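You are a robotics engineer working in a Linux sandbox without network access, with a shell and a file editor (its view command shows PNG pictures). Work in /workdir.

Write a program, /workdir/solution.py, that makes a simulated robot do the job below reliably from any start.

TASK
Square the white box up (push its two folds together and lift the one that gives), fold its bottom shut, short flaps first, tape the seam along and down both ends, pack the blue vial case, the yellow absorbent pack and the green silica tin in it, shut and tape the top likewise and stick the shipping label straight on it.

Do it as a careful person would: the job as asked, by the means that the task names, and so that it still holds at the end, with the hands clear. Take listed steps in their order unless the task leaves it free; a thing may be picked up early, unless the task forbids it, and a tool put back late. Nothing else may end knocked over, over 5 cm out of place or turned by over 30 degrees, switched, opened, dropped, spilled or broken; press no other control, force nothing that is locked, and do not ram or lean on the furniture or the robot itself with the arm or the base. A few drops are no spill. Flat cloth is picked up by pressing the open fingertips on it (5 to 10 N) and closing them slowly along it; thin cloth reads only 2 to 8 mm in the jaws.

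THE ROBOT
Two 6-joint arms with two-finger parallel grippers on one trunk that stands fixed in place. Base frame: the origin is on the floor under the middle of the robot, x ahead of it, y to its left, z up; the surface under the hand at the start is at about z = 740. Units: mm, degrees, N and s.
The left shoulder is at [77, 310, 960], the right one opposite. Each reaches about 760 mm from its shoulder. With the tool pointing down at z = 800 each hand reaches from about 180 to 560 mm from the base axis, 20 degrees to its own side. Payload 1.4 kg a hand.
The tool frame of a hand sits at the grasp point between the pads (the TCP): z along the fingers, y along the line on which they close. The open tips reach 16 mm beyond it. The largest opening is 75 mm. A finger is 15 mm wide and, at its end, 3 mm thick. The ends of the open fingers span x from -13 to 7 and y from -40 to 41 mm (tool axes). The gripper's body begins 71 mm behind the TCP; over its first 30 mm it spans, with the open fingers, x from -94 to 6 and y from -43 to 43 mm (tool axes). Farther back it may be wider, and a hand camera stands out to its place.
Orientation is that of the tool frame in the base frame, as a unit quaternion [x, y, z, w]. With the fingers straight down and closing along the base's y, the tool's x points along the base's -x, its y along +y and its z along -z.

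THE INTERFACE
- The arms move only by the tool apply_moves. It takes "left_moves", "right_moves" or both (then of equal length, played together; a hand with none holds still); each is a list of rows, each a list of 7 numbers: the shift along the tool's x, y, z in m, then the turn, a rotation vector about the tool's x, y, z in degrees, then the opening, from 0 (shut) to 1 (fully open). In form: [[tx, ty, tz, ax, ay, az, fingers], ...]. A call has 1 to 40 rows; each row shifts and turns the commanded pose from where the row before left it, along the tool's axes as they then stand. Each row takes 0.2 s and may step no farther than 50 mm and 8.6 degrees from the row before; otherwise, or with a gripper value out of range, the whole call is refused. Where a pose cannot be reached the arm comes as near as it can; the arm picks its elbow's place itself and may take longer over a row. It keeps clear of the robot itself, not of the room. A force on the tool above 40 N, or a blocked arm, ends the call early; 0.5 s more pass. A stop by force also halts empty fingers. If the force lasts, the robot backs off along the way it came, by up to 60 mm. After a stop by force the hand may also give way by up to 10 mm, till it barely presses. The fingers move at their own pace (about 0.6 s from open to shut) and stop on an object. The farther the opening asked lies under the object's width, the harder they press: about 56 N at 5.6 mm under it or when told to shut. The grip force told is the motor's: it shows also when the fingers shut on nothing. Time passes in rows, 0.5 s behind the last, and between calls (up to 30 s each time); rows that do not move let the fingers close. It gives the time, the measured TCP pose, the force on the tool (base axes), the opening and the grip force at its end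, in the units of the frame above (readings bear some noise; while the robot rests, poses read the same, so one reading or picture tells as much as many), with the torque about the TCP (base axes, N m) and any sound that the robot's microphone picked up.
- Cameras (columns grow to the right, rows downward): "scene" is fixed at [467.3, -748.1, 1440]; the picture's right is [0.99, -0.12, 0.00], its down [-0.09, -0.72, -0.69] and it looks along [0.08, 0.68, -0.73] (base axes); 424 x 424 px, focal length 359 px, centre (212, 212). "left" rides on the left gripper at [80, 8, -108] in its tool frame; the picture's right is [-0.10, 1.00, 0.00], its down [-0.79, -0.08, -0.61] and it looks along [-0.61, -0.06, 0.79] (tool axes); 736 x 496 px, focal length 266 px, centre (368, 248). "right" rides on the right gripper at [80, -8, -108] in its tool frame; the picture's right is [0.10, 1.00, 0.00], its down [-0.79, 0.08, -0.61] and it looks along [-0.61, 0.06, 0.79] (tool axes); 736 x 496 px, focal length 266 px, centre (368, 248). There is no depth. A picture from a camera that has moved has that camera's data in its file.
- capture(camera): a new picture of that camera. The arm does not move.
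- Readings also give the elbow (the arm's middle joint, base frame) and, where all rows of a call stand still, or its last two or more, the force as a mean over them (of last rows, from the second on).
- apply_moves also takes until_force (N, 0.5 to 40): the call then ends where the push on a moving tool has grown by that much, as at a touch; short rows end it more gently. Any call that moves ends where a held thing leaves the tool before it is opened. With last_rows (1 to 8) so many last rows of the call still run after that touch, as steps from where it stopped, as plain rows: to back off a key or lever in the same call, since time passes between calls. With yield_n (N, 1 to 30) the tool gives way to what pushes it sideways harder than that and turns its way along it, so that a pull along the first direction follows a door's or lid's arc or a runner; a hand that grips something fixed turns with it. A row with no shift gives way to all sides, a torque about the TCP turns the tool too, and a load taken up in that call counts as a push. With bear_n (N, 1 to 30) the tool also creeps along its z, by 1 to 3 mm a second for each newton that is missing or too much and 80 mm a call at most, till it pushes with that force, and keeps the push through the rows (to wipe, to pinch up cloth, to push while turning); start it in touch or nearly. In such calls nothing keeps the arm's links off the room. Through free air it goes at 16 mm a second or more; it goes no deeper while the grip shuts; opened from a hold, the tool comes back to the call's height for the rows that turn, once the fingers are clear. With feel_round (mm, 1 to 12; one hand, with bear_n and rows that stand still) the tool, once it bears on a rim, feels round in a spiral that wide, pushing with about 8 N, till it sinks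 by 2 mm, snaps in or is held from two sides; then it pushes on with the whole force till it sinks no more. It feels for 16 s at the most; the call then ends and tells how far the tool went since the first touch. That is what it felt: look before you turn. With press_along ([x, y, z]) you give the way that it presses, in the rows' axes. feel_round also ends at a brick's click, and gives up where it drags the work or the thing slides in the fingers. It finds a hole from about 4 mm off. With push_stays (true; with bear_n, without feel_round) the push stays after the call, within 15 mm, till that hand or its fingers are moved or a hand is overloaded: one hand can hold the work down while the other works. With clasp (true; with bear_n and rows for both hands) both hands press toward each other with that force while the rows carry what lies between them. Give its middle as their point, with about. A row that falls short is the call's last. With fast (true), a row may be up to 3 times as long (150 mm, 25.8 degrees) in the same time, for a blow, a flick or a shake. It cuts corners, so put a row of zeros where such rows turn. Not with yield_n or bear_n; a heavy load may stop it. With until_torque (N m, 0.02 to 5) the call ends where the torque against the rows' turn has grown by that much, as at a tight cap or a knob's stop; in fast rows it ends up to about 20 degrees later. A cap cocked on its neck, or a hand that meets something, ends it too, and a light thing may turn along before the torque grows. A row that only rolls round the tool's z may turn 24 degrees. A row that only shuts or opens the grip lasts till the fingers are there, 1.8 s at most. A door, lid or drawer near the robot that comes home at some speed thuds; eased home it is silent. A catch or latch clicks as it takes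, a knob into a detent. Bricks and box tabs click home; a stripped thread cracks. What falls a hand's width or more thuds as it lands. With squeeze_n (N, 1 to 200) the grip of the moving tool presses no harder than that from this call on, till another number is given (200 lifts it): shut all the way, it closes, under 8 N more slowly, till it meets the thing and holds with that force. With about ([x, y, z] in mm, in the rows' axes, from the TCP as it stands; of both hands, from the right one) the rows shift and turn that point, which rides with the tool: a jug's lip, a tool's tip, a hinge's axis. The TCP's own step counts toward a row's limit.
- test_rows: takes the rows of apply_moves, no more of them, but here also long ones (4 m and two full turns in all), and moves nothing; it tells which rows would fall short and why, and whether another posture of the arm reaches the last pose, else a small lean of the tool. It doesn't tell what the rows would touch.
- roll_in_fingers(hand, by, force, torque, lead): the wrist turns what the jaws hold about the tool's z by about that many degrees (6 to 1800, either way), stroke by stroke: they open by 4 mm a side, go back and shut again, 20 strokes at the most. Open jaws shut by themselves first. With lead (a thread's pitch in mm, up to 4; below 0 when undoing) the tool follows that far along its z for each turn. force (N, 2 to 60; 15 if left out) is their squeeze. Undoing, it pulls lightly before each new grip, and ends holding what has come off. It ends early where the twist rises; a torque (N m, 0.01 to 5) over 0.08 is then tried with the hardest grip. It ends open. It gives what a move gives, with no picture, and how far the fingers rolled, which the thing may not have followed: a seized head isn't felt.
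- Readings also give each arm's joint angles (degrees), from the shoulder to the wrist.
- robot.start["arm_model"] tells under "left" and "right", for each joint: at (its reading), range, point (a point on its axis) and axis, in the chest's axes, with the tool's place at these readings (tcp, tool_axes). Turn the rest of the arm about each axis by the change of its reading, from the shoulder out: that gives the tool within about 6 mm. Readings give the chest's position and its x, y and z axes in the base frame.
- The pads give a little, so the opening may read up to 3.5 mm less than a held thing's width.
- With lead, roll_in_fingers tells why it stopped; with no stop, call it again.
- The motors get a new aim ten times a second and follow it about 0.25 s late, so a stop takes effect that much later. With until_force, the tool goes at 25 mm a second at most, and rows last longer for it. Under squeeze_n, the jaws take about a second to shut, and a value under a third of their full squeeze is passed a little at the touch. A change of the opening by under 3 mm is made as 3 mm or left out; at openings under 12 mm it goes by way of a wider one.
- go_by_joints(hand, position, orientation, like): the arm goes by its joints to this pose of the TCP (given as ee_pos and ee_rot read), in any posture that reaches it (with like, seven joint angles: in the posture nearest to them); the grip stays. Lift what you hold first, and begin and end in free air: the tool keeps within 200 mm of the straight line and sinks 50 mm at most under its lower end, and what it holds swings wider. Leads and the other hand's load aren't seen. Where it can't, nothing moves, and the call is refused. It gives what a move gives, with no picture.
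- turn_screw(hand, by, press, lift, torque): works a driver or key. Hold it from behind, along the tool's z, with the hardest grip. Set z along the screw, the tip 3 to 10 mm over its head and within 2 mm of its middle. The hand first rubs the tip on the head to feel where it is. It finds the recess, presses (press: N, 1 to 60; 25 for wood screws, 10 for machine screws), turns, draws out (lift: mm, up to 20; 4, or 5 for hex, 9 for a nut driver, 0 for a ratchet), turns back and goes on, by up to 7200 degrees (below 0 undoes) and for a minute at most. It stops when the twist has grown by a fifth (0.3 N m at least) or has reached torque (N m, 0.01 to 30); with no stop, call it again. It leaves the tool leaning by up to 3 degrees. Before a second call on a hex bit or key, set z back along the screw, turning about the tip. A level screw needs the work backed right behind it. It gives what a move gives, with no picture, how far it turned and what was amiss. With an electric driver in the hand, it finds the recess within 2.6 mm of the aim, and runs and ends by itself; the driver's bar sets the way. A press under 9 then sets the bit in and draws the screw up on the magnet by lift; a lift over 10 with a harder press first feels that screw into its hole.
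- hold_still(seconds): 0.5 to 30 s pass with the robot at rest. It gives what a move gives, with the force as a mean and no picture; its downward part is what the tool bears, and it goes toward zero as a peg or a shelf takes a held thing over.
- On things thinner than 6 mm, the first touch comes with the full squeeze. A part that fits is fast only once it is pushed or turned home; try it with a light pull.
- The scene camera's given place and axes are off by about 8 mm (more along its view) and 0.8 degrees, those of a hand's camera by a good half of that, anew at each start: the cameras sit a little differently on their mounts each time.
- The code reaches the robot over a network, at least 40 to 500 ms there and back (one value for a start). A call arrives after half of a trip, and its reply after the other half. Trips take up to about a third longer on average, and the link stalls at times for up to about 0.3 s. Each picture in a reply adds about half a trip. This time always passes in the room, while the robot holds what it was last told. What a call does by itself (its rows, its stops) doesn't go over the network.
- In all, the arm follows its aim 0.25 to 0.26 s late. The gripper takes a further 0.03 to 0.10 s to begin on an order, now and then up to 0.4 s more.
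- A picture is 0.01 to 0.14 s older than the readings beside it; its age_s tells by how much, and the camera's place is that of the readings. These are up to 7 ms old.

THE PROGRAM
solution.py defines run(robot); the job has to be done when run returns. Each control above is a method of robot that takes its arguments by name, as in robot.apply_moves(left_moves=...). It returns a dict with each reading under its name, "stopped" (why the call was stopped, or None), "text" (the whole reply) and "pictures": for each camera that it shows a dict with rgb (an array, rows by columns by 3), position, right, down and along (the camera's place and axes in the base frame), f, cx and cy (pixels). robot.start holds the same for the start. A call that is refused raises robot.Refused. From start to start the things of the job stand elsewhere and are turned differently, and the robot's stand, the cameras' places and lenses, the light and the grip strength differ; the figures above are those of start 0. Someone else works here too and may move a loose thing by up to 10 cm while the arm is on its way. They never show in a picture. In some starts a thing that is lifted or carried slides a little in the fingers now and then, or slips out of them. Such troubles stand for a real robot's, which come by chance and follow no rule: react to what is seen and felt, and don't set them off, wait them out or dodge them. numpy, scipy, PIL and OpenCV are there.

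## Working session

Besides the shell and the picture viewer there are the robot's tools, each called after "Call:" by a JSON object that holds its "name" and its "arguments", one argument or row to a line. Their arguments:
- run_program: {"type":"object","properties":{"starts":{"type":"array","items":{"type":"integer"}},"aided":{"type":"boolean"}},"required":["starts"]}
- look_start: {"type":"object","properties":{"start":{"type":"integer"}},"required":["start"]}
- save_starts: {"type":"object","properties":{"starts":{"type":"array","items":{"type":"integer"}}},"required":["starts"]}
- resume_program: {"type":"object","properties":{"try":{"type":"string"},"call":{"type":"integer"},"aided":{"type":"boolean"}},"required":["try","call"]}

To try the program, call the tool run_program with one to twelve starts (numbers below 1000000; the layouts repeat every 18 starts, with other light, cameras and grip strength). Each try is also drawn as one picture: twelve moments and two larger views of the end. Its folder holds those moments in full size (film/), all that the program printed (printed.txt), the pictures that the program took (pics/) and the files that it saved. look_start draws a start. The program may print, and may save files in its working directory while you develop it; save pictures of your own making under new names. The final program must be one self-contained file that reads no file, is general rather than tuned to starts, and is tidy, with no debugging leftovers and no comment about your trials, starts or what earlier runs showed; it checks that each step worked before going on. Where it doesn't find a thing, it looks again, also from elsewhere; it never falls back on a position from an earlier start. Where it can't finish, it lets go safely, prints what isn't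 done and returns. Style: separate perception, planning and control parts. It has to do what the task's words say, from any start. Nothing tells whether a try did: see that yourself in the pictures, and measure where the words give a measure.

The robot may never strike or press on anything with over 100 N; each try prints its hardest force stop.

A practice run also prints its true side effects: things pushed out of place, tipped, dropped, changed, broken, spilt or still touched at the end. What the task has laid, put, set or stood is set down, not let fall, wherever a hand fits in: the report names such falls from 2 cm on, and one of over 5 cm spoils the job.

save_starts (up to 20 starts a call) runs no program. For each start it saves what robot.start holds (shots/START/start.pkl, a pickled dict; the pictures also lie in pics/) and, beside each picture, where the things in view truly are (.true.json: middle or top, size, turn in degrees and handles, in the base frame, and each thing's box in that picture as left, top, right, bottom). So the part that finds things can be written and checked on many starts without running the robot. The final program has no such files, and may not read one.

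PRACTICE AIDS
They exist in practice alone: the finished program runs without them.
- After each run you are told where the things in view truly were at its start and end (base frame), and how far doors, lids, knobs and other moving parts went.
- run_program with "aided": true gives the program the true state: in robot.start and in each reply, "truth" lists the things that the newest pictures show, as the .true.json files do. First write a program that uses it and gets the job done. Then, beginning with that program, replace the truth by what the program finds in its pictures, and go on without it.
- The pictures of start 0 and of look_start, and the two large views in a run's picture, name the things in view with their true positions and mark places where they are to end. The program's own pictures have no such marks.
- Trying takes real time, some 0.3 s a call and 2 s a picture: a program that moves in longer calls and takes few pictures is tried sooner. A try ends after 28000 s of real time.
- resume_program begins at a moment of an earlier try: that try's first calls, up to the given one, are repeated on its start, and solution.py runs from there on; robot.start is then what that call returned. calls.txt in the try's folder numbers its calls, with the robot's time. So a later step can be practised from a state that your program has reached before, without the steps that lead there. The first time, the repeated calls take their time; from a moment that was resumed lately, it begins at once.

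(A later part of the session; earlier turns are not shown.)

```bash
cd /workdir; cat runs/152_start136/log.txt | head -80; ls runs/152_start136 | head -60
```

```text
== 0 call 0 t=0
   find the things
== 1 call 29 t=48
   square the box up
 opening  w2.3 3s ['pack'] 
 setting_aside  w0.0 0s  
  [42] heard None stopped stopped in row 6 (left hand): the held thing left the tool; the commanded pose is now the measured one
A try failed, as a move was stopped: stopped in row 6 (left hand): the held thing left the tool; the commanded pose is now the measured one.
== r43 call 43 t=82
  [53] at box (514,0,-19) T  0s
  [56] t pack (428,267,-11) T  1s
 opening  w2.4 2s ['pack'] 
 setting_aside  w0.3 0s  
  [62] t pack (429,268,-11) T  0s
  [66] t pack (429,268,-11) T  0s
  [78] t pack (429,516,9) T  0s
 opening  w2.4 1s  
  [84] at box (518,0,-19) T  0s
A try failed, as the top of the box has not come up.
== r111 call 111 t=213
  [121] box (500,-36,76) tip90 lean87 [0,0,0,0] T  9s
 opening  w2.7 3s [' tin'] 
 setting_aside  w0.0 0s  
  [127] ca tin (422,-345,-22) T  0s
 setting_aside  w0.0 0s  
  [133] ca tin (424,-347,-22) T  0s
  [137] ca tin (423,-346,-22) T  0s
  [149] ca tin (432,-430,-22) T  0s
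 opening  w2.7 0s  
  [155] box (500,-35,75) tip90 lean85 [0,0,0,0] T  4s
  [160] heard thud stopped None
A try failed, as the top of the box has not come up.
== r161 call 161 t=306
  [171] box (422,-49,68) tip90 lean87 [0,0,0,0] T  9s
 opening  w3.2 2s  marg1@then30=3 xtures/1@then30=3
  [177] box (422,-50,69) tip90 lean86 [0,0,0,0] T  4s
A try failed, as the top of the box has not come up.
== r183 call 183 t=368
  [193] box NOT FOUND, guess (450,23,69) tip90 lean5 [0,0,0,0] T  15s
  [197] box NOT FOUND, guess (450,23,69) tip90 lean5 [0,0,0,0] T  29s
  [201] box NOT FOUND, guess (450,23,69) tip90 lean5 [0,0,0,0] T  40s
  [205] box NOT FOUND, guess (450,23,69) tip90 lean5 [0,0,0,0] T  53s
  [209] box NOT FOUND, guess (450,23,69) tip90 lean5 [0,0,0,0] T  67s
  [213] box NOT FOUND, guess (450,23,69) tip90 lean5 [0,0,0,0] T  78s
  [217] box NOT FOUND, guess (450,23,69) tip90 lean5 [0,0,0,0] T  89s
A try failed, as the box is not to be seen.
== r217 call 217 t=568
  [227] box NOT FOUND, guess (450,23,69) tip90 lean5 [0,0,0,0] T  14s
  [231] box NOT FOUND, guess (450,23,69) tip90 lean5 [0,0,0,0] T  27s
  [235] box NOT FOUND, guess (450,23,69) tip90 lean5 [0,0,0,0] T  42s
  [239] box NOT FOUND, guess (450,23,69) tip90 lean5 [0,0,0,0] T  56s
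  [243] box NOT FOUND, guess (450,23,69) tip90 lean5 [0,0,0,0] T  58s
  [247] box NOT FOUND, guess (450,23,69) tip90 lean5 [0,0,0,0] T  73s
  [251] box NOT FOUND, guess (450,23,69) tip90 lean5 [0,0,0,0] T  80s
A try failed, as the box is not to be seen.
== r251 call 251 t=798
  [261] box NOT FOUND, guess (450,23,69) tip90 lean5 [0,0,0,0] T  13s
  [265] box NOT FOUND, guess (450,23,69) tip90 lean5 [0,0,0,0] T  24s
  [269] box NOT FOUND, guess (450,23,69) tip90 lean5 [0,0,0,0] T  36s
  [273] box NOT FOUND, guess (450,23,69) tip90 lean5 [0,0,0,0] T  49s
  [277] box NOT FOUND, guess (450,23,69) tip90 lean5 [0,0,0,0] T  57s
  [281] box NOT FOUND, guess (450,23,69) tip90 lean5 [0,0,0,0] T  69s
  [285] box NOT FOUND, guess (450,23,69) tip90 lean5 [0,0,0,0] T  79s
A try failed, as the box is not to be seen.
ERR Trouble('7 tries in a row failed') ['persist:2646']
== err call 285 t=1024
calls.txt
cp_0.pkl
cp_1.pkl
cp_err.pkl
cp_r111.pkl
cp_r161.pkl
cp_r183.pkl
cp_r217.pkl
cp_r251.pkl
cp_r43.pkl
film
film.png
log.txt
look035.pkl
look039.pkl
look053.pkl
look056.pkl
look062.pkl
look066.pkl
look072.pkl
look078.pkl
look084.pkl
look121.pkl
look127.pkl
look133.pkl
look137.pkl
look143.pkl
look149.pkl
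look155.pkl
look171.pkl
look177.pkl
look193.pkl
look197.pkl
look201.pkl
look205.pkl
look209.pkl
look213.pkl
look217.pkl
look227.pkl
look231.pkl
look235.pkl
look239.pkl
look243.pkl
look247.pkl
look251.pkl
look261.pkl
look265.pkl
look269.pkl
look273.pkl
look277.pkl
look281.pkl
look285.pkl
moves.txt
pics
printed.txt
solution.py
```

```bash
cd /workdir; sed -n 1,420p src/g_job.py
```

```text
# ======================================================================================
# The job
# ======================================================================================

# Postures of the left arm from which its camera sees the table; the right arm mirrors them.
SURVEY = ((-29, -42, 145, 18, 24, -59), (-53, -42, 149, 23, -53, 20), (-25, 15, 95, 50, 0, -25),
          (14, 10, 95, 58, 0, 0), (16, 10, 104, 29, 63, 99), (-55, -15, 111, 70, -19, 95),
          (30, 30, 103, 62, 60, -81), (-10, -25, 125, 45, 10, 0))
LOOKOUTS = (SURVEY[7], SURVEY[0], SURVEY[1], SURVEY[3], (25, -48, 135, 60, -4, -102), (63, -35, 140, 62, 37, -94))
UNKNOWN_TABLE = [block((900, 0, 790), (1280, 2000, 100)), block((900, 0, 900), (520, 2000, 400))]


class Worker:
    """Looks, makes room, and picks things up and puts them down."""

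    def __init__(self, robot):
        self.arms = Arms(robot)
        self.eyes = Eyes(robot, self.arms)
        self.bench = Bench()
        self.things = self.bench.things
        self.homes = {}
        self.movable = set(ITEM_SIZE)

    @property
    def free_hands(self):
        return [hand for hand in HANDS if not self.arms.load[hand]]

    def named(self, names):
        return [self.things[name] for name in names]

    def travel(self, **goals):
        self.arms.travel([*self.bench.blocks(), self.bench.table, *self.bench.floor], **goals)

    def planner(self, *things):
        return Planner(self.bench, self.arms.offsets, *things)

    def survey(self):
        self.arms.anchor(*HANDS)
        views, readings = [], []
        for posture in SURVEY:
            self.arms.travel(TRUNK + UNKNOWN_TABLE, **postured(posture, HANDS))
            views += self.eyes.look(*(CAMERAS if posture in LOOKOUTS[::2] else HANDS))
            readings += [self.arms.readings(hand) for hand in HANDS]
        self.eyes.calibrate(views, readings, self.bench)
        for name in (FLAT, *LOOSE):
            if name not in self.things:
                self.see(name)

    def lookouts(self):
        """Gives the views from where the hands are, and then those from one place after another."""
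        yield self.eyes.look()
        for posture in LOOKOUTS:
            self.travel(**postured(posture, self.free_hands))
            yield self.eyes.look()

    def glance(self, name, views, *states):
        """Looks for a thing in some views, and tells whether it was found."""
        self.bench.review(views, name)
        return self.bench.find(name, views, states)

    def seek(self, name, *states):
        return any(self.glance(name, views, *states) for views in accumulate(self.lookouts()))

    def see(self, name, *states):
        if not self.seek(name, *states):
            if name in ITEM_SIZE:
                self.things.pop(name, None)
            raise Trouble(f"the {name} is not to be seen")
        return self.things[name]

    def moved_in(self, look):
        """The names of the things that a look shows to have left their places."""
        before = dict(self.things)
        look()
        return [name for name, thing in self.things.items() if has_moved(before[name], thing)]

    def check_unmoved(self, look):
        moved = self.moved_in(look)
        if moved:
            raise Trouble(f"the {moved[0]} has been moved")

    def taped_share(self, points):
        """The share of some points on the box at which tape is seen."""
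        for views in self.lookouts():
            share = share_coloured(points, "taped card", views, self.bench.blocks())
            if share is not None:
                return share
        raise Trouble("the work is not to be seen")

    def make_room(self, recipe, name, *also):
        """Moves what has to be moved for a recipe, and gives it with all its values settled."""
        content_with = AMPLE
        for _ in range(7):
            plan = self.planner(*self.named((name, *also))).plan(recipe, self.movable, content_with)
            if plan.in_the_way:
                self.set_aside(plan.in_the_way[0], plan.script.sweep)
            elif plan.place:
                with suppress(NoRoom):
                    self.shift(name, plan.place)
                content_with = BEARABLE - 1
            else:
                return recipe.given(**plan.values)
            recipe = recipe.like(plan.values)
        raise NoRoom(f"no room can be made to work on the {name}")

    def prepare(self, recipe, *names):
        """Takes the hands to the first pose of a recipe, and gives it settled for the things as seen from there."""
        for _ in range(4):
            settled = self.make_room(recipe, *names)
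            self.travel(**settled(*self.named(names))["ready"][0].aims)
            self.arms.anchor(*HANDS)
            if not self.moved_in(partial(self.see, names[-1])):
                self.travel(**settled(*self.named(names))["ready"][0].aims)
                return settled
        raise Trouble("things do not stay where they are")

    def script(self, recipe, *names):
        return self.prepare(recipe, *names)(*self.named(names))

    def shift(self, name, goal):
        recipe = dragging if name == FLAT or self.things[name].lean > 30 else shifting
        script = self.script(recipe.given(goal=goal), name)
        self.arms.follow(script["take"], 5)
        self.arms.follow(script["shift"], 7, 2)
        self.bench.put(self.things[name].at(goal))
        self.arms.follow(script["leave"])
        self.see(name)

    def pick_up(self, name, hand, script):
        thing = self.things[name]
        self.arms.follow(script["near"], 10)
        self.check_unmoved(lambda: self.glance(name, self.eyes.look(hand, "scene")))
        self.arms.follow(script["take"], 10)
        self.arms.grip(thing.holding.squeeze, **{hand: 0.0})
        if not self.grips(hand, thing):
            raise Trouble(f"the {name} is not in the fingers")
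        self.homes.setdefault(name, thing.place)
        self.arms.load[hand] = Load(thing, script.grasp)
        del self.things[name]
        self.arms.follow(script["lift"], 10)
        self.check_hold(hand)

    def grips(self, hand, thing):
        return abs(self.arms.width(hand) - thing.holding.width) < 7

    def check_hold(self, hand):
        thing = self.arms.load[hand].thing
        if not self.grips(hand, thing):
            raise Trouble(f"the {thing.name} has slipped from the fingers")

    def put_down(self, hand, place):
        """Sets what a hand carries down from just above a place, and lets go of it."""
        thing, grasp = self.arms.load[hand]
        self.arms.move(5, **{hand: place @ grasp})
        self.arms.load[hand] = None
        self.bench.put(thing.at(place))
        self.arms.grip(**{hand: thing.holding.opening})
        self.arms.move(12, **{hand: (place @ grasp).backed(75)})

    def move_thing(self, name, hand, script):
        self.pick_up(name, hand, script)
        self.arms.follow(script["carry"], 20, 5)
        self.check_unmoved(lambda: self.bench.review(self.eyes.look(hand, "scene")))
        self.put_down(hand, script.result.place)
        self.see(name)

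    def set_aside(self, name, sweep):
        """Moves an item out of the way of a sweep, or at least to where it can be gripped."""
        item, hand = self.things[name], nearer_hand(self.things[name])
        self.movable.discard(name)
        try:
            spot = self.planner(item).free_spot(hand, sweep)
            self.move_thing(name, hand, self.script(setting_aside.given(hand=hand, spot=spot), name))
        except NoRoom:
            script = self.script(drawing_in.given(hand=nearer_hand(self.things[name])), name)
            self.bench.put(script.result)
            self.arms.follow(script["draw"], 5)
            self.see(name)
        finally:
            self.movable.add(name)

    def put_back(self, hand):
        """Sets what a hand carries down where it was taken from."""
        thing, grasp = self.arms.load[hand]
        self.arms.move(**{hand: self.arms.aim[hand]})
        self.travel(**{**REST, hand: (thing.place @ grasp).raised(60)})
        self.check_hold(hand)
        self.put_down(hand, thing.place)

    def let_go(self):
        """Frees both hands after a mishap and takes them to rest."""
        self.arms.relax(*HANDS)
        for hand in HANDS:
            if self.arms.load[hand] and not self.grips(hand, self.arms.load[hand].thing):
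                self.arms.load[hand] = None
        for hand in self.free_hands:
            with suppress(Trouble):
                self.arms.withdraw(hand)
        for hand in HANDS:
            if self.arms.load[hand] and self.arms.load[hand].thing.name != LABEL:
                self.put_back(hand)
        self.travel(**REST)


def postured(posture, hands):
    return {hand: Aim(tool_at(hand, mirrored(hand, posture)), 1.0) for hand in hands}


def has_moved(before, after, by=16, turned_by=8):
    distance, angle = before.place.apart(after.place)
    return distance > by or before.on_side != after.on_side or not before.is_round and angle > turned_by


def nearer_hand(thing):
    return "left" if thing.place.p[1] > 0 else "right"


ATTEMPTS = 7


class Job(Worker):
    """The steps of the task. Each can be taken up again from the state in which a mishap has left it."""

    def __init__(self, robot):
        super().__init__(robot)
        self.packed = {}

    def steps(self):
        return [("find the things", self.survey),
                ("square the box up", self.square_up),
                ("stand the box on end", self.stand_up),
                ("fold the bottom's short flaps in", self.fold_short),
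                ("shut and tape the bottom", self.shut_and_tape),
                ("turn the box over", self.turn_over),
                *((f"pack the {name}", partial(self.pack, name)) for name in STOWAGE),
                ("fold the top's short flaps in", self.fold_short),
                ("shut and tape the top", self.shut_and_tape),
                ("put the tape gun back", self.return_gun),
                ("stick the label on", self.stick_label)]

    def persist(self, step):
        for attempt in range(ATTEMPTS):
            try:
                if attempt and self.things:
                    self.recover()
                return step()
            except Trouble as trouble:
                print(f"A try failed, as {trouble}.")
        raise Trouble(f"{ATTEMPTS} tries in a row failed")

    def recover(self):
        """Frees the hands and finds out how the box stands and where things that were lost now are."""
        self.let_go()
        if FLAT in self.things and not self.seek(FLAT):
            self.bench.put(Carton(BOX, self.things.pop(FLAT).place @ lying(30), tip=90.0, lean=60.0))
        if BOX in self.things:
            self.see(BOX, *self.box.upsets)
        if GUN not in self.things:
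            self.see(GUN)
        for name in set(ITEM_SIZE) - set(self.things) - set(self.packed):
            if self.seek(name) and BOX in self.things:
                if self.box.surrounds(self.things[name]):
                    self.packed[name] = self.things.pop(name)

    @property
    def box(self):
        return self.things[BOX]

    def change_box(self, **changes):
        self.bench.put(replace(self.box, **changes))

    def tip_of(self, hand):
        return self.arms.tool(hand) @ self.arms.aim[hand].at

    def lift_fold(self):
        """Brings the fold of the flat box half way up, and gives the script by which that goes on."""
        recipe = self.prepare(opening.given(height=UPPER_LAYER), FLAT)
        flat, height, wanted = self.things[FLAT], UPPER_LAYER + 2, UPPER_LAYER
        self.arms.follow(recipe(flat)["sound"], 4)
        table = self.tip_of("right")[2]
        for _ in range(14):
            script = recipe(flat, height=height)
            self.arms.follow(script["take"], 4)
            reached, span = self.tip_of("right")[2] - table, self.tip_of("left") - self.tip_of("right")
            if self.arms.pushing("right") @ unit(span) < 5:
                self.arms.move(8, left=script["take"][0].aims["left"], right=script["ready"][0].aims["right"])
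                height, wanted = height - 3, wanted - 0.7
                continue
            if -1.3 < reached - wanted < 0.8:
                self.arms.follow(script["lift"], 5)
                if np.linalg.norm(self.tip_of("left") - self.tip_of("right")) < np.linalg.norm(span) - 9:
                    self.things.pop(FLAT)
                    return script
                self.arms.follow(script["lift"][-2:2:-1] + script["take"][-1:], 5)
                wanted += 1.0
            self.arms.follow(script["take"][-2::-1], 5)
            height += wanted - reached
        raise Trouble("the fold does not give")

    def square_up(self):
        if FLAT in self.things:
            script = self.lift_fold()
        elif self.box.lean > 30:
            script = self.script(reopening, BOX)
            self.arms.follow(script["sound"][:1] + script["take"] + script.get("lift", []), 4)
        else:
            return
        self.bench.put(script.result)
        self.arms.follow(script["raise"] + script["clear"], 5)
        self.travel(left=script["above"][0].aims["left"])
        self.arms.follow(script["press"], 6)
        if self.arms.miss("left")[2] < -11:
            raise Trouble("the top of the box has not come up")
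        self.arms.follow(script["draw"], 6)
        self.travel(**REST)
        if self.see(BOX, *self.box.upsets[2:]).lean > 30:
            raise Trouble("the box has sprung back too far")

    def stand_up(self):
        self.square_up()
        if self.box.tip == 0:
            return
        recipe = self.prepare(standing_up, BOX)
        script = recipe(self.box, sole=12)
        self.arms.follow(script["take"], 8)
        self.arms.grip(25, left=0.0, right=0.0)
        self.arms.follow(script["turn"], 8, 2.5)
        self.arms.follow(script["rest"], 3)
        hanging = self.arms.borne()
        for sole in np.arange(8, -6, -1.5):
            script = recipe(self.box, sole=sole)
            self.arms.follow(script["rest"], 3)
            if self.arms.borne() - hanging > 7:
                break
        self.arms.grip(3, left=0.0, right=0.0)
        self.arms.follow(script["swing"], 3)
        before = self.box
        self.bench.put(script.result)
        self.arms.grip(left=0.5, right=0.5)
        self.arms.follow(script["leave"], 10)
        if self.see(BOX, before).tip != 0:
            raise Trouble("the box has not stood up")

    def lay_down(self):
        script, before = self.script(laying_down, BOX), self.box
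        self.arms.follow(script["take"], 4)
        self.arms.follow(script["turn"], 6)
        self.bench.put(script.result)
        self.arms.follow(script["leave"], 4)
        if self.see(BOX, before).tip != 90:
            raise Trouble("the box has not lain down")

    def turn_over(self):
        if not self.box.bottom_shut:
            self.change_box(tip=180.0, lean=0.0, flaps=UPRIGHT, bottom_shut=True)
        if self.box.tip == 180:
            self.lay_down()
        self.stand_up()

    def bend(self, recipe, hand, flap):
        script = self.script(recipe.given(hand=hand, flap=flap), BOX)
        self.bench.put(script.result)
        self.arms.follow(script["take"], 10)
        self.arms.follow(script["bend"], 6, 4, squeeze=25)
        self.arms.follow(script["leave"], 12)

    def least_folded(self, flaps):
        """The smallest angle by which some flaps are seen to be folded in, once the hands are out of the way."""
        self.change_box(in_doubt=flaps)
        self.travel(**REST)
        self.see(BOX)
        return min(self.box.flaps[flap] for flap in flaps)

    def push_flaps(self, recipe):
        script = self.script(recipe, BOX)
        self.change_box(in_doubt=script.result.in_doubt)
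        self.arms.follow(script["fold"], 6, 4)
        self.bench.put(script.result)
        self.arms.follow(script["leave"], 10, 4)
        return self.least_folded(script.result.in_doubt)

    def bend_short(self):
        for hand, flap in zip(HANDS, SHORT_FLAPS):
            if self.box.flaps[flap] < 10:
                self.bend(bending_short, hand, flap)
        return self.least_folded(SHORT_FLAPS)

    def fold_short(self):
        """The long flaps on which the box has stood may lean in and catch the short ones; they are then splayed."""
        self.make_room(folding_short, BOX)
        if self.bend_short() < 7 and self.box.bottom_shut:
            for flap in LONG_FLAPS:
                self.bend(splaying, "left", flap)
            self.bend_short()
        if self.push_flaps(folding_short) < 70:
            raise Trouble("a short flap has sprung back too far")
        self.bench.put(self.box.folded(90, *SHORT_FLAPS))

    def fold_long(self):
        for flap in LONG_FLAPS:
            if self.box.flaps[flap] < 20:
                self.bend(bending_long, "left", flap)
        if self.push_flaps(folding_long) < 36:
            raise Trouble("a long flap has sprung back too far")

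    def shut_and_tape(self):
        if GUN not in self.homes:
            self.park_gun()
        if self.box.flaps != SHUT:
            self.make_room(taping.given(grasp=WORKING_GRASP), BOX, GUN)
            if min(self.box.flaps[2:]) < 36:
                self.fold_long()
                self.make_room(taping.given(grasp=WORKING_GRASP), BOX, GUN)
            self.pick_up(GUN, "right", self.script_for_gun(taking_gun))
            self.check_gun()
            self.tape()
            self.put_back("right")
            self.see(GUN)
```

```bash
cd /workdir; sed -n 420,700p src/g_job.py; sed -n 1,200p src/e_planning3.py
```

```text
            self.see(GUN)
        box = self.see(BOX).frame
        if self.taped_share(box @ SEAM) < 0.8 or self.taped_share(box @ TAIL) < 0.5:
            self.bench.put(self.box.expected(65, *LONG_FLAPS))
            raise Trouble("the tape does not cover the seam")

    def park_gun(self):
        """Where the gun cannot be gripped, it is first slid nearer."""
        for _ in range(4):
            try:
                return self.move_thing(GUN, "right", self.script(parking_gun, GUN))
            except NoRoom:
                self.haul_gun()
        raise NoRoom("there is no room to grip the tape gun")

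    def haul_gun(self):
        script = self.script(hauling_gun, GUN)
        self.homes.setdefault(GUN, self.things[GUN].place)
        self.arms.follow(script["take"], 5)
        self.arms.grip(30, right=0.0)
        if self.arms.width("right") < 15:
            raise Trouble("the fingers have missed the boss of the tape gun")
        self.arms.follow(script["haul"], 5)
        self.bench.put(script.result)
        self.arms.follow(script["leave"], 8)
        self.see(GUN)

    def script_for_gun(self, recipe, *beside):
        try:
            return self.script(recipe, *beside, GUN)
        except NoRoom:
            self.park_gun()
            return self.script(recipe, *beside, GUN)

    def check_gun(self):
        hub = self.arms.tool("right") @ self.arms.load["right"].grasp.inverse @ Frame(HUB)
        if self.arms.width("right") > HOLDING[GUN].width + 2 or slide_in_jaws(hub, *self.eyes.look("right")) > 8:
            raise Trouble("the tape gun has slid in the fingers")

    def check_box(self, views):
        before = self.box
        if not self.bench.find(BOX, views) or has_moved(before, self.box):
            raise Trouble("the box has been moved")

    def true_grasp(self):
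        """The grasp of the gun, corrected across the seam by how the left hand's camera sees its tape."""
        grasp = self.arms.load["right"].grasp
        view = self.eyes.look("left", hiding=["left"])
        self.check_box(view + self.eyes.look("scene"))
        held = self.arms.aim["right"].tool @ grasp.inverse
        off = fit_across(LOOSE_TAPE.at(held), held.R[:, 2], view, self.box.model.blocks)
        if off is None:
            raise Trouble("the tape is not to be seen in the gun")
        return grasp.shifted(-off * UP)

    def tape(self):
        gun, grasp = self.arms.load["right"]
        plan = self.planner(self.box, gun).plan(taping.given(grasp=grasp).here())
        self.travel(**plan.script["ready"][0].aims)
        self.check_gun()
        recipe = taping.given(grasp=self.true_grasp()).like(plan.values).here()
        recipe = recipe.given(**self.planner(self.box, gun).plan(recipe).values)
        self.change_box(in_doubt=LONG_FLAPS)
        self.start_tape(partial(recipe, self.box, gun))
        self.finish_tape(partial(recipe, crept(self.box, self.eyes.look("scene"), self.bench.blocks(BOX)), gun))
        self.change_box(flaps=SHUT, in_doubt=())

    def start_tape(self, script_of):
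        """Runs the tape up the first end wall and far enough along the seam to hold the flaps, and changes the hold."""
        script = script_of()
        self.arms.follow(script["ready"], 8)
        self.arms.follow(script["hold"], 4)
        self.arms.follow(script["wall"] + script["corner"], 4)
        if "rip" not in self.arms.heard:
            raise Trouble("the tape has not taken hold on the end wall")
        self.arms.follow(script["start"], 4)
        for clearance in (24, 38, None):
            if self.arms.lag("right") < 45:
                break
            if not clearance:
                raise Trouble("the roller is caught on the edge of the box")
            self.arms.follow(script_of(clearance=clearance)["corner"] + script["start"], 4)
        self.arms.follow(script["let go"], 8)
        swap = script["swap"][0]
        self.arms.travel(self.bench.blocks(BOX) + swap.worked.blocks, left=swap.aims["left"])
        self.arms.follow(script["brace"], 8)

    def finish_tape(self, script_of):
        """Runs the tape along the rest of the seam and down the second end wall, and cuts it off."""
        script = script_of()
        self.arms.follow(script["finish"] + script["down"], 4)
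        for clearance in (24, 38):
            if self.arms.lag("right") > 35:
                script = script_of(clearance=clearance)
                self.arms.follow(script["down"], 4)
        self.arms.follow(script["cut"], 4)
        self.arms.follow(script["leave"], 8)

    def return_gun(self):
        home = self.things[GUN].at(self.homes[GUN])
        if has_moved(home, self.things[GUN]):
            self.move_thing(GUN, "right", self.script_for_gun(returning_gun.given(home=home.place), BOX))
        if has_moved(home, self.things[GUN], 30, 15):
            raise Trouble("the tape gun is not back in its place")

    def prepare_packing(self, name):
        """An item that cannot be gripped in a way that suits the box is first laid elsewhere."""
        base = self.packed[CASE].size[2] if name == TIN else 0
        for _ in range(3):
            try:
                return self.prepare(packing.given(hand=nearer_hand(self.things[name]), base=base), BOX, name)
            except NoRoom:
                self.set_aside(name, bulk(self.box.model))
        raise NoRoom(f"there is no room to pack the {name}")

    def carry_in(self, name):
        recipe = self.prepare_packing(name)
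        item, hand = self.things[name], recipe.values["hand"]
        script = recipe(self.box, item)
        self.pick_up(name, hand, script)
        self.travel(**{hand: script["above"][0].aims[hand]._replace(grip=0.0)})
        self.check_hold(hand)
        self.check_box(self.eyes.look())
        script = recipe(self.box, item)
        way_in = [pose.aims[hand]._replace(grip=0.0) for pose in script["above"] + script["lower"]]
        self.arms.move(10, **{hand: way_in[:-1]})
        self.arms.move(5, **{hand: way_in[-1]})
        self.arms.load[hand], self.packed[name] = None, item
        self.arms.grip(**{hand: script["leave"][0].aims[hand].grip})
        self.arms.follow(script["leave"], 12)

    def pack(self, name):
        if name in self.things:
            self.carry_in(name)
        view = self.eyes.look(self.prepare(peering, BOX).values["hand"])
        if (share_coloured(self.box.frame @ INSIDE, MODELS[name].colours[0], view, ()) or 0) < 0.005:
            self.packed.pop(name, None)
            raise Trouble(f"the {name} is not to be seen in the box")
        self.packed.setdefault(name, Item(name, self.box.place))

    def peel_label(self):
        recipe = self.make_room(peeling, FEEDER)
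        self.make_room(labelling.given(grasp=recipe(self.things[FEEDER]).grasp), BOX)
        script = self.script(peeling.like(recipe.values).given(flipped=recipe.values["flipped"]), FEEDER)
        feeder = self.things[FEEDER].place
        self.arms.follow(script["take"], 5)
        self.arms.grip(left=0.0)
        if self.arms.width("left") > 1.5:
            raise Trouble("the fingers have caught the feeder's edge")
        self.arms.follow(script["peel"], 5)
        if (share_coloured(feeder @ LABEL_BED, "pale", self.eyes.look("left"), ()) or 0) > 0.35:
            raise Trouble("the label has not come off the feeder")
        self.bench.put(Thing(BARE_FEEDER, self.things.pop(FEEDER).place))
        self.arms.load["left"] = Load(Thing(LABEL, feeder), script.grasp)

    def lay_label(self):
        script = self.script(labelling.given(grasp=self.arms.load["left"].grasp).here(), BOX)
        self.arms.load["left"] = None
        self.arms.follow(script["lay"], 4)
        self.arms.follow(script["press"], 6)
        self.arms.follow(script["let go"], 4)
        self.travel(**script["away"][0].aims)
        self.arms.follow(script["dab"], 14)
        self.travel(**REST)

    def stick_label(self):
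        if FEEDER in self.things:
            self.peel_label()
        if self.arms.load["left"]:
            self.lay_label()
        box = self.see(BOX).frame
        if all(self.taped_share(box @ (UNDER_LABEL * vec(1, half, 1))) > 0.15 for half in (-1, 1)):
            raise Trouble("the label is not where it should be on the box")


def run(robot):
    job = Job(robot)
    steps = job.steps()
    try:
        while steps:
            job.persist(steps[0][1])
            steps.pop(0)
    except Exception as failure:
        print(f"Giving up, as {failure}. Not done: " + "; ".join(what for what, _ in steps) + ".")
        for tidy in (job.let_go, job.return_gun) if job.homes.get(GUN) else (job.let_go,):
            with suppress(Exception):
                tidy()
    else:
        print("The box is packed, taped and labelled.")


# --- the recipes ----------------------------------------------------------------------

X, Y = EYE[0], EYE[1]
END_WALL = HALF_LENGTH + HALF_CARD


def resting(hand, outward=0.0):
    return Aim(tool_at(hand, mirrored(hand, (outward - 10, -25, 125, 45, 10, 0))), 1.0)


REST = {hand: resting(hand) for hand in HANDS}


def touch(frame, point, R, into, force=0.0, grip=0.0, down=0.0):
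    """The fingertips at a point of a frame, leading with the corner that meets the surface first."""
    x, y, _ = np.tanh(4 * into @ R)
    at = vec(9 * x - 3, 3 * y * (grip == 0), 16)
    return Aim(frame @ placing(at, vec(*point), R), grip, frame.R @ into * force - UP * down, at)


def both(aim_of):
    """An aim for each hand, from its side."""
    return {hand: aim_of(SIDE[hand]) for hand in HANDS}


def way(start, goal, bow=0.0, count=4):
    """Places from a start to a goal, on a line that may bow toward the robot or away."""
    shares = np.arange(1, count + 1) / count
    return [start.toward(goal, share).shifted(X * bow * sin(180 * share)) for share in shares]


def past(start, goal, by, turned_by):
    """A place a little beyond a goal, for a thing that trails the fingers."""
    ahead = goal.p - start.p
    return Frame(goal.p + by * ahead / (np.linalg.norm(ahead) + 3),
                 goal.R @ rot_z(turned_by * np.tanh((goal.yaw - start.yaw) / 3)))


def lying(angle):
    """The place of the box in that of the flat box, when its short walls have come up by an angle."""
    return level(0, 75 - HALF_WIDTH * cos(angle), 90, 0)


def flattened(box):
    """The flat box, also of one that has been opened and has sprung back."""
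    return box if box.name == FLAT else Thing(FLAT, box.place @ lying(90 - box.lean).inverse)


@recipe(tilt=(0, 14, 40), apart=(60, 110, 150), near=(-40, 10, 60), bow=(-60, 0, 60))
def dragging(box, goal, tilt, apart, near, bow):
    """Two fingertips press the box flat and slide it over the table."""
    def press(place, height, force=0, toward=None):
        def aim(side):
            point = vec(-near, apart * side, 11 + height)
            aim = touch(Frame(), place @ point, leaning(-25 * side, tilt, -25 * side), -UP, force)
            drag = (toward or place) @ point - place @ point
            return aim._replace(push=aim.push + drag / (np.linalg.norm(drag) + 1) * force * 0.6)
        return both(aim)

    script, flat, clear = Script(), flattened(box), 45 if box.name == FLAT else 30 + 150 * cos(box.lean)
    beyond = past(flat.place, flattened(box.at(goal)).place, 8, 2.5)
    places = [flat.place, *way(flat.place, beyond, bow)]
    script.add("ready", box.model, **press(flat.place, clear))
    for force in (0, 5):
        script.add("take", flat.model, **press(flat.place, 0, force))
    for place, toward in zip(places, [*places[1:], beyond]):
        script.add("shift", flat.at(place).model, **press(place, 0, 5, toward))
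    for height in (0, clear):
        script.add("leave", **press(beyond, height))
    return script


@recipe(left_toward=(-110, -50, -10), left_tilt=(20, 45, 70), right_toward=(10, 55, 120), right_tilt=(20, 42, 70),
        left_roll=(-100, 0, 100), right_roll=(-100, 0, 100), follow=(0, 0.5, 1), near=(-25, 0, 25),
        up=(-15, 10, 30), bow=(-60, 0, 60))
def shifting(carton, goal, left_toward, left_tilt, right_toward, right_tilt, left_roll, right_roll,
             follow, near, up, bow):
    """Two fingertips, one on each end wall, slide the box over the table."""
    lean = {SIDE["left"]: leaning(left_toward, left_tilt, left_toward + left_roll),
            SIDE["right"]: leaning(right_toward, right_tilt, right_toward + right_roll)}

    def hold(place, gap, force=0, raised=0):
        middle = (carton.place.yaw + goal.yaw) / 2
        turn = rot_z(follow * (place.yaw - middle) + (middle - 90) / 2 - place.yaw)
        point = vec(0, near, carton.attitude.p[2] + up + raised) - X * up * sin(carton.lean) * sin(carton.tip)
        return both(lambda side: touch(place, point + X * side * (END_WALL + gap), turn @ lean[side], -side * X, force))

    script, beyond = Script(), past(carton.place, goal, 5, 2.5 * (carton.tip != 90))
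    script.add("ready", carton.solid, **hold(carton.place, 28, raised=10))
    script.add("take", carton.solid, **hold(carton.place, 0))
    for place in (carton.place, *way(carton.place, beyond, bow)):
        script.add("shift", carton.at(place).solid, **hold(place, 0, 8))
    script.add("leave", **hold(beyond, 0))
    script.add("leave", carton.at(goal).solid, **hold(goal, 28, raised=10))
    return script


SLACK, UPPER_LAYER = 8.0, 10.2


@recipe(station=((450, 500, 560), (-260, -100, 100), (-25, 0, 25)),
        left_toward=(-115, -90, -50), left_tilt=(20, 28, 36), right_lean=(15, 18, 26), right_forward=(5, 14, 30),
        press_at=(45, 65, 90), press_toward=(-120, -70, 10), press_tilt=(10, 26, 42))
def opening(box, height, left_toward, left_tilt, right_lean, right_forward, press_at, press_toward, press_tilt):
    """One open finger of the right hand pushes its fold toward the other and carries it up.

    The fold gives only if that finger is on the upper layer alone and the left hand's on the lower
    one. The left hand then draws the top well past square, so that it springs back to about square.
    """
    start = 0 if box.name == FLAT else 90 - box.lean
    floor = flattened(box).place @ Frame(Y * SLACK)

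    def raised_to(angle):
        return Carton(BOX, floor @ lying(angle), tip=90, lean=90 - angle)

    def along_wall(angle, force, onward=0):
        return floor.R @ rot_x(-angle) @ vec(0, force, onward)

    def stop(force=0, down=6, back=0, raised=0):
        point = (0, 185 + back, raised + 6 * sin(left_tilt))
        return touch(floor, point, leaning(left_toward, left_tilt), -Y, force, down=down)

    def finger(angle, gap, z, push=ZERO):
        R, tip = axes((tan(right_forward), tan(right_lean), -1), (-1, 0.15, 0)), vec(6, -FULL_OPENING / 2, 16)
        point = vec(0, -35 - 150 * cos(angle) - gap, 150 * sin(angle) + z)
        return Aim(floor @ placing(tip, point, R), 1.0, push, tip)

    def on_top(angle, force=0, onward=0, raised=0):
        point = vec(0, press_at, 2 * HALF_CARD + raised) + 2 * HALF_WIDTH * vec(0, -cos(angle), sin(angle))
        aim = touch(floor, point, leaning(press_toward, press_tilt), -UP)
        return aim._replace(push=along_wall(angle, force, onward))

    script, away = Script(), SLACK + 14
    script.add("ready", box.model, left=stop(0, 0, 0, 35), right=finger(start, away, 40))
    script.add("sound", box.model, left=stop(0, 0), right=finger(start, away, min(height, 1)))
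    script.add("sound", left=stop(), right=finger(start, away, min(height, 1), -4 * UP))
    for gap, force in ((12, 0), (-6, 0), (0, 10 * (start < 15))):
        script.add("take", left=stop(force), right=finger(start, gap, height, along_wall(0, force)))
    for angle, force in ((9, 12), (9, 28), (16, 22), (28, 14), (45, 9), (60, 8), (75, 8), (90, 8)):
        if angle > start:
            script.add("lift" if angle < 50 else "raise", left=stop(force * cos(angle)),
                       right=finger(angle, 0, 3.5, along_wall(angle, force)))
    script.add("clear", raised_to(90).model, left=stop(0, 0, 8, 0))
    script.add("clear", raised_to(90).model, left=stop(0, 0, 20, 40))
    script.add("above", raised_to(85).model, left=on_top(85, raised=25))
    for force, onward in ((0, 0), (12, 3)):
        script.add("press", left=on_top(85, force, onward))
    for gap, z in ((0, 4), (15, 45)):
        script.add("draw", right=finger(85, gap, z))
    for angle, force, onward in ((95, 12, 3), (108, 10, 3), (120, 8, 3), (130, 6, 2), (137, 6, 2), (126, 4, 1),
                                 (112, 4, 0), (96, 2, 0)):
        script.add("draw", raised_to(angle).model if angle == 137 else None, left=on_top(angle, force, onward))
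    script.add("draw", left=on_top(90, raised=35))
    script.result = raised_to(85)
    return script.then(standing_up(script.result, y=np.clip(script.result.place.p[1], -100, 60)))


reopening = opening.given(height=-6).at(((450, 500, 560), (-240, -80, 110), (65, 90, 115)))


@recipe(station=((470, 510, 570), (-170, -20, 130), (65, 90, 115)),
        x=(380, 402, 470), y=(-170, -10, 130), yaw=(62, 90, 118), pitch=(7, 15, 22), last=(14, 19, 27),
        lift=(25, 45, 70), up=(-8, 6, 25), deep=(17, 23, 34))
def standing_up(carton, x, y, yaw, pitch, last, lift, up, deep, sole=1.0):
    """Both hands pinch the short flaps that face the robot and turn that end up.

    The wrists cannot turn all the way, so the box is rested on an edge, at the height called its sole,
    and the flaps swing in a light grip for the last part.
    """
    grasp = axes((0, sin(pitch), -cos(pitch)), Y)

    def pinch(box, grip, back=0, raised=0, turn=0):
        between_hands = Frame((-up * sin(box.lean), -up * cos(box.lean), SHORT_HINGE + FLAP - deep + back),
                              rot_x(turn) @ grasp)
        return both(lambda side: Aim(box.frame.raised(raised) @ between_hands.shifted(X * side * HALF_LENGTH), grip))

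    def tipped(tip):
        box = replace(carton, lean=0.0, tip=tip)
        shift = HALF_WIDTH * (1 - cos(tip)) + box.depth * sin(tip)
        return box.at(level(x, y, yaw) @ Frame(Y * shift))

    script = Script()
    script.add("ready", carton.solid, **pinch(carton, 0.6, 68, 15))
    script.add("take", carton.solid, **pinch(carton, 0.6, 55))
    script.add("take", carton.without(*SHORT_FLAPS), False, **pinch(carton, 0.6))
    for share in np.linspace(0, 1, 7):
        box = replace(carton, lean=0.0, tip=90 + (last - 90) * share,
                      place=carton.place.toward(tipped(last).place, share))
        height = lift + (18 - lift) * share
        script.add("turn", box.at(box.place.raised(height)).solid, **pinch(box, 0, raised=height))
    script.add("rest", **pinch(tipped(last), 0, raised=sole))
    for tip in np.linspace(last, 0, 3)[1:]:
        script.add("swing", tipped(tip).solid, **pinch(tipped(tip), 0, raised=sole - 2, turn=tip - last))
    script.add("leave", tipped(0).solid, **pinch(tipped(0), 0.5, 68, turn=-last - 15))
    script.result = tipped(0)
    return script.then(folding_short(tipped(0)))
```

```bash
cd /workdir; grep -n "" runs/152_start136/moves.txt | sed -n 78,185p | cut -c1-260
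```

```text
78:160 square_up 11r | l at [523 40 926] off [1.9 0.7 0.9] 1d ask [0 0 0] push [0 -1 -1] F [-8 3 -2] w 0.0
79:161 square_up 10r | l at [520 43 897] off [-2.3 23.1 -20.7] 7d ask [1 4 -12] push [0 0 0] F [-7 2 0] w 0.0
80:164 withdraw 2r | l at [521 63 880] off [-0.1 -0.3 0.1] 0d ask [0 0 0] push [0 0 0] F [0 0 -1] w 14.1
81:165 withdraw 11r | l at [507 94 952] off [0.6 -0.4 -2.6] 0d ask [0 0 0] push [0 1 3] F [0 0 -2] w 14.1
82:166 withdraw 2r | r at [505 -38 898] off [0.8 0.3 0.6] 0d ask [0 0 0] push [0 0 0] F [-2 -1 0] w 75.0
83:167 withdraw 10r | r at [483 -53 973] off [0.2 0.4 -1.8] 0d ask [0 0 0] push [0 -1 2] F [0 0 -2] w 75.0
84:168 let_go 14r | l at [319 222 984] off [-1. -0.8 -0.5] 1d ask [0 0 0] push [0 1 1] F [2 -1 0] w 75.0 | r at [319 -222 984] off [-0.3 -1.7 -0.7] 1d ask [0 0 0] push [0 0 0] F [1 1 2] w 75.0
85:172 prepare 16r | l at [492 136 777] off [1.1 0.5 0.6] 0d ask [0 0 0] push [0 -1 -1] F [-6 1 1] w 0.0 | r at [371 -205 804] off [-1.7 1.1 0.4] 0d ask [0 0 0] push [0 0 -1] F [-1 0 1] w 75.0
86:178 prepare 1r | l at [491 135 777] off [-1.3 1.4 -2.3] 1d ask [0 0 0] push [1 0 2] F [6 -1 -2] w 0.0 | r at [373 -207 806] off [0. 0.6 -0.7] 1d ask [0 0 0] push [-2 -2 4] F [-2 0 0] w 75.0
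87:180 square_up 61r | l at [492 132 743] off [-0.6 -1.5 1.8] 1d ask [-2 -6 -6] push [-2 -6 -7] F [-4 5 8] w 0.0 | r at [374 -173 850] off [-16.5 -19.9 -6.8] 6d ask [2 6 -6] push [4 11 -4] F [-6 -11 2] w 75.0
88:181 square_up 35r | l at [499 150 783] off [24.2 26.8 -12.7] 9d ask [0 0 0] push [-5 -10 2] F [-3 9 -3] w 0.0 | r at [413 -74 893] off [-40.8 -57.2 -12.7] 16d ask [0 0 -8] push [5 13 -4] F [-8 -11 2] w 75.0
89:182 square_up 10r | l at [452 23 925] off [2.8 0.4 -0.2] 1d ask [0 0 0] push [-1 -1 0] F [-7 2 0] w 0.0
90:183 square_up 10r | l at [451 25 897] off [5.1 18.8 -17.7] 6d ask [1 4 -12] push [1 1 1] F [1 -2 -1] w 0.0
91:186 withdraw 2r | l at [457 41 882] off [0.4 -0.1 -0.8] 0d ask [0 0 0] push [0 0 1] F [1 0 0] w 14.1
92:187 withdraw 11r | l at [456 70 957] off [0.5 0.6 -0.6] 0d ask [0 0 0] push [-1 0 1] F [-6 2 -2] w 14.1
93:188 withdraw 2r | r at [426 -58 897] off [-0. -0.1 -0. ] 0d ask [0 0 0] push [0 0 0] F [1 0 0] w 75.0
94:189 withdraw 11r | r at [401 -70 972] off [0.1 0.6 -1.4] 0d ask [0 0 0] push [0 -1 2] F [0 1 -1] w 75.0
95:190 let_go 15r | l at [319 222 984] off [-1.7 -1.6 -0.1] 1d ask [0 0 0] push [1 0 -1] F [2 0 2] w 75.0 | r at [319 -222 984] off [-0.5 -1.1 -1.1] 1d ask [0 0 0] push [-1 0 2] F [1 1 1] w 75.0
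96:194 lookouts 1r | l at [319 222 984] off [-2.1 -1.4 -0.3] 0d ask [0 0 0] push [1 0 -1] F [1 0 1] w 75.0 | r at [319 -222 984] off [-0.9 -0.8 -1.7] 1d ask [0 0 0] push [-1 -1 3] F [0 1 1] w 75.0
97:198 lookouts 10r | l at [249 71 1025] off [1.4 1.8 -1.5] 1d ask [0 0 0] push [1 -3 -1] F [2 0 2] w 75.0 | r at [249 -71 1025] off [0.7 -1.9 0.3] 1d ask [0 0 0] push [3 9 -4] F [1 -1 1] w 75.0
98:202 lookouts 27r | l at [303 233 1000] off [-0.1 -1. -0.7] 1d ask [0 0 0] push [3 1 0] F [1 -1 2] w 75.0 | r at [303 -233 1000] off [0.1 2.4 0.7] 1d ask [0 0 0] push [7 -2 -3] F [1 0 1] w 75.0
99:206 lookouts 14r | l at [400 385 958] off [0.8 0.9 0.8] 1d ask [0 0 0] push [0 -1 -1] F [-3 0 -2] w 75.0 | r at [400 -385 958] off [0.8 -0.8 1.4] 1d ask [0 0 0] push [0 0 -2] F [-4 1 -1] w 75.0
100:210 lookouts 18r | l at [266 363 998] off [0.3 -1.5 0.1] 1d ask [0 0 0] push [0 0 0] F [1 2 2] w 75.0 | r at [266 -363 998] off [1.1 0.1 1.7] 0d ask [0 0 0] push [1 0 -2] F [0 0 1] w 75.0
101:214 lookouts 7r | l at [264 383 984] off [-1. -1.1 -1.8] 1d ask [0 0 0] push [-2 1 3] F [0 1 1] w 75.0 | r at [264 -383 984] off [-1.2 -0.8 0.9] 0d ask [0 0 0] push [10 2 -7] F [0 1 -1] w 75.0
102:220 withdraw 2r | l at [263 382 982] off [0.1 0.3 0.6] 0d ask [0 0 0] push [2 -1 -1] F [0 0 0] w 75.0
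103:221 withdraw 7r | l at [263 382 1032] off [-0.2 1.2 -1.4] 0d ask [0 0 0] push [-2 0 2] F [1 -3 -3] w 75.0
104:222 withdraw 2r | r at [263 -384 985] off [0.2 -0.3 0.3] 0d ask [0 0 0] push [1 0 0] F [-1 -1 0] w 75.0
105:223 withdraw 7r | r at [263 -384 1035] off [0.9 0.1 -0.4] 0d ask [0 0 0] push [-6 -1 4] F [0 2 -2] w 75.0
106:224 let_go 32r | l at [319 222 984] off [-1.2 0.9 -1.2] 1d ask [0 0 0] push [0 1 1] F [-1 0 -1] w 75.0 | r at [319 -222 984] off [-0.7 -0.1 -0.7] 1d ask [0 0 0] push [0 -1 1] F [-2 0 -1] w 75.0
107:228 lookouts 1r | l at [319 222 984] off [-0.6 0.3 -0.4] 1d ask [0 0 0] push [0 1 0] F [0 0 -1] w 75.0 | r at [319 -222 984] off [-0.4 0.1 -0.1] 1d ask [0 0 0] push [0 -1 0] F [0 1 0] w 75.0
108:232 lookouts 10r | l at [249 71 1025] off [0.4 1.1 -0.3] 1d ask [0 0 0] push [2 -5 -2] F [2 0 1] w 75.0 | r at [249 -71 1025] off [0.1 -0.7 -1.1] 0d ask [0 0 0] push [0 1 0] F [0 1 2] w 75.0
109:236 lookouts 27r | l at [303 233 1000] off [0.5 -0.8 0.1] 0d ask [0 0 0] push [0 0 1] F [0 1 2] w 75.0 | r at [303 -233 1000] off [0.3 1.1 -1.3] 0d ask [0 0 0] push [-5 1 3] F [0 -2 -1] w 75.0
110:240 lookouts 14r | l at [400 385 958] off [1.6 1.3 0.5] 1d ask [0 0 0] push [0 -1 0] F [-3 -1 -3] w 75.0 | r at [400 -385 958] off [-0.2 -1. 0.5] 1d ask [0 0 0] push [0 1 -1] F [-4 1 -1] w 75.0
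111:244 lookouts 18r | l at [266 363 998] off [0.4 -1.5 -1. ] 0d ask [0 0 0] push [-2 0 3] F [0 0 2] w 75.0 | r at [266 -363 998] off [1.2 -0.3 1.8] 1d ask [0 0 0] push [1 0 -2] F [0 1 1] w 75.0
112:248 lookouts 7r | l at [264 383 984] off [-0.4 1. -0.6] 0d ask [0 0 0] push [2 0 -1] F [0 0 2] w 75.0 | r at [264 -383 984] off [0.7 -2.3 -0.3] 1d ask [0 0 0] push [-2 1 2] F [1 0 1] w 75.0
113:254 withdraw 2r | l at [264 384 983] off [0. 0. -0.3] 0d ask [0 0 0] push [-1 0 1] F [0 -1 -1] w 75.0
114:255 withdraw 10r | l at [239 389 1055] off [-0.1 1.2 -2. ] 1d ask [0 0 0] push [-6 0 5] F [1 -1 -3] w 75.0
115:256 withdraw 2r | r at [265 -386 984] off [-0.3 0.7 -0.6] 0d ask [0 0 0] push [-1 0 1] F [0 -1 1] w 75.0
116:257 withdraw 10r | r at [240 -390 1055] off [-1.2 -1.3 -1.8] 1d ask [0 0 0] push [1 1 0] F [1 2 -2] w 75.0
117:258 let_go 28r | l at [319 222 984] off [-2.2 -0.6 -1.6] 1d ask [0 0 0] push [0 1 2] F [-2 0 -1] w 75.0 | r at [319 -222 984] off [-1.1 -0.4 -1.1] 0d ask [0 0 0] push [0 -1 1] F [2 0 2] w 75.0
118:262 lookouts 1r | l at [319 222 984] off [-1.2 -0.1 -0.8] 1d ask [0 0 0] push [0 0 1] F [-1 0 -1] w 75.0 | r at [319 -222 984] off [-1.2 0. -1.1] 0d ask [0 0 0] push [0 -1 1] F [0 0 0] w 75.0
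119:266 lookouts 10r | l at [249 71 1025] off [1.1 1.9 -1.5] 1d ask [0 0 0] push [2 -5 -2] F [3 -1 1] w 75.0 | r at [249 -71 1025] off [0.2 -1. -1.7] 0d ask [0 0 0] push [0 0 0] F [1 0 3] w 75.0
120:270 lookouts 27r | l at [303 233 1000] off [-1.1 -0.5 -1.2] 0d ask [0 0 0] push [7 2 -2] F [0 -2 1] w 75.0 | r at [303 -233 1000] off [0.8 1.8 -0.2] 1d ask [0 0 0] push [-4 0 2] F [1 1 1] w 75.0
121:274 lookouts 14r | l at [400 385 958] off [0.8 0.7 0.3] 1d ask [0 0 0] push [0 -1 0] F [-4 -1 -1] w 75.0 | r at [400 -385 958] off [0.1 -1.5 0.4] 1d ask [0 0 0] push [0 1 -1] F [-4 1 -1] w 75.0
122:278 lookouts 18r | l at [266 363 998] off [0.4 -0.8 0. ] 1d ask [0 0 0] push [0 0 0] F [0 0 2] w 75.0 | r at [266 -363 998] off [0.9 -0.8 -0.4] 0d ask [0 0 0] push [-3 0 3] F [0 -1 0] w 75.0
123:282 lookouts 7r | l at [264 383 984] off [-0.8 -0.2 -0.9] 1d ask [0 0 0] push [1 0 0] F [0 0 0] w 75.0 | r at [264 -383 984] off [-0.6 -2.1 -0.4] 1d ask [0 0 0] push [3 1 -2] F [0 0 0] w 75.0
```

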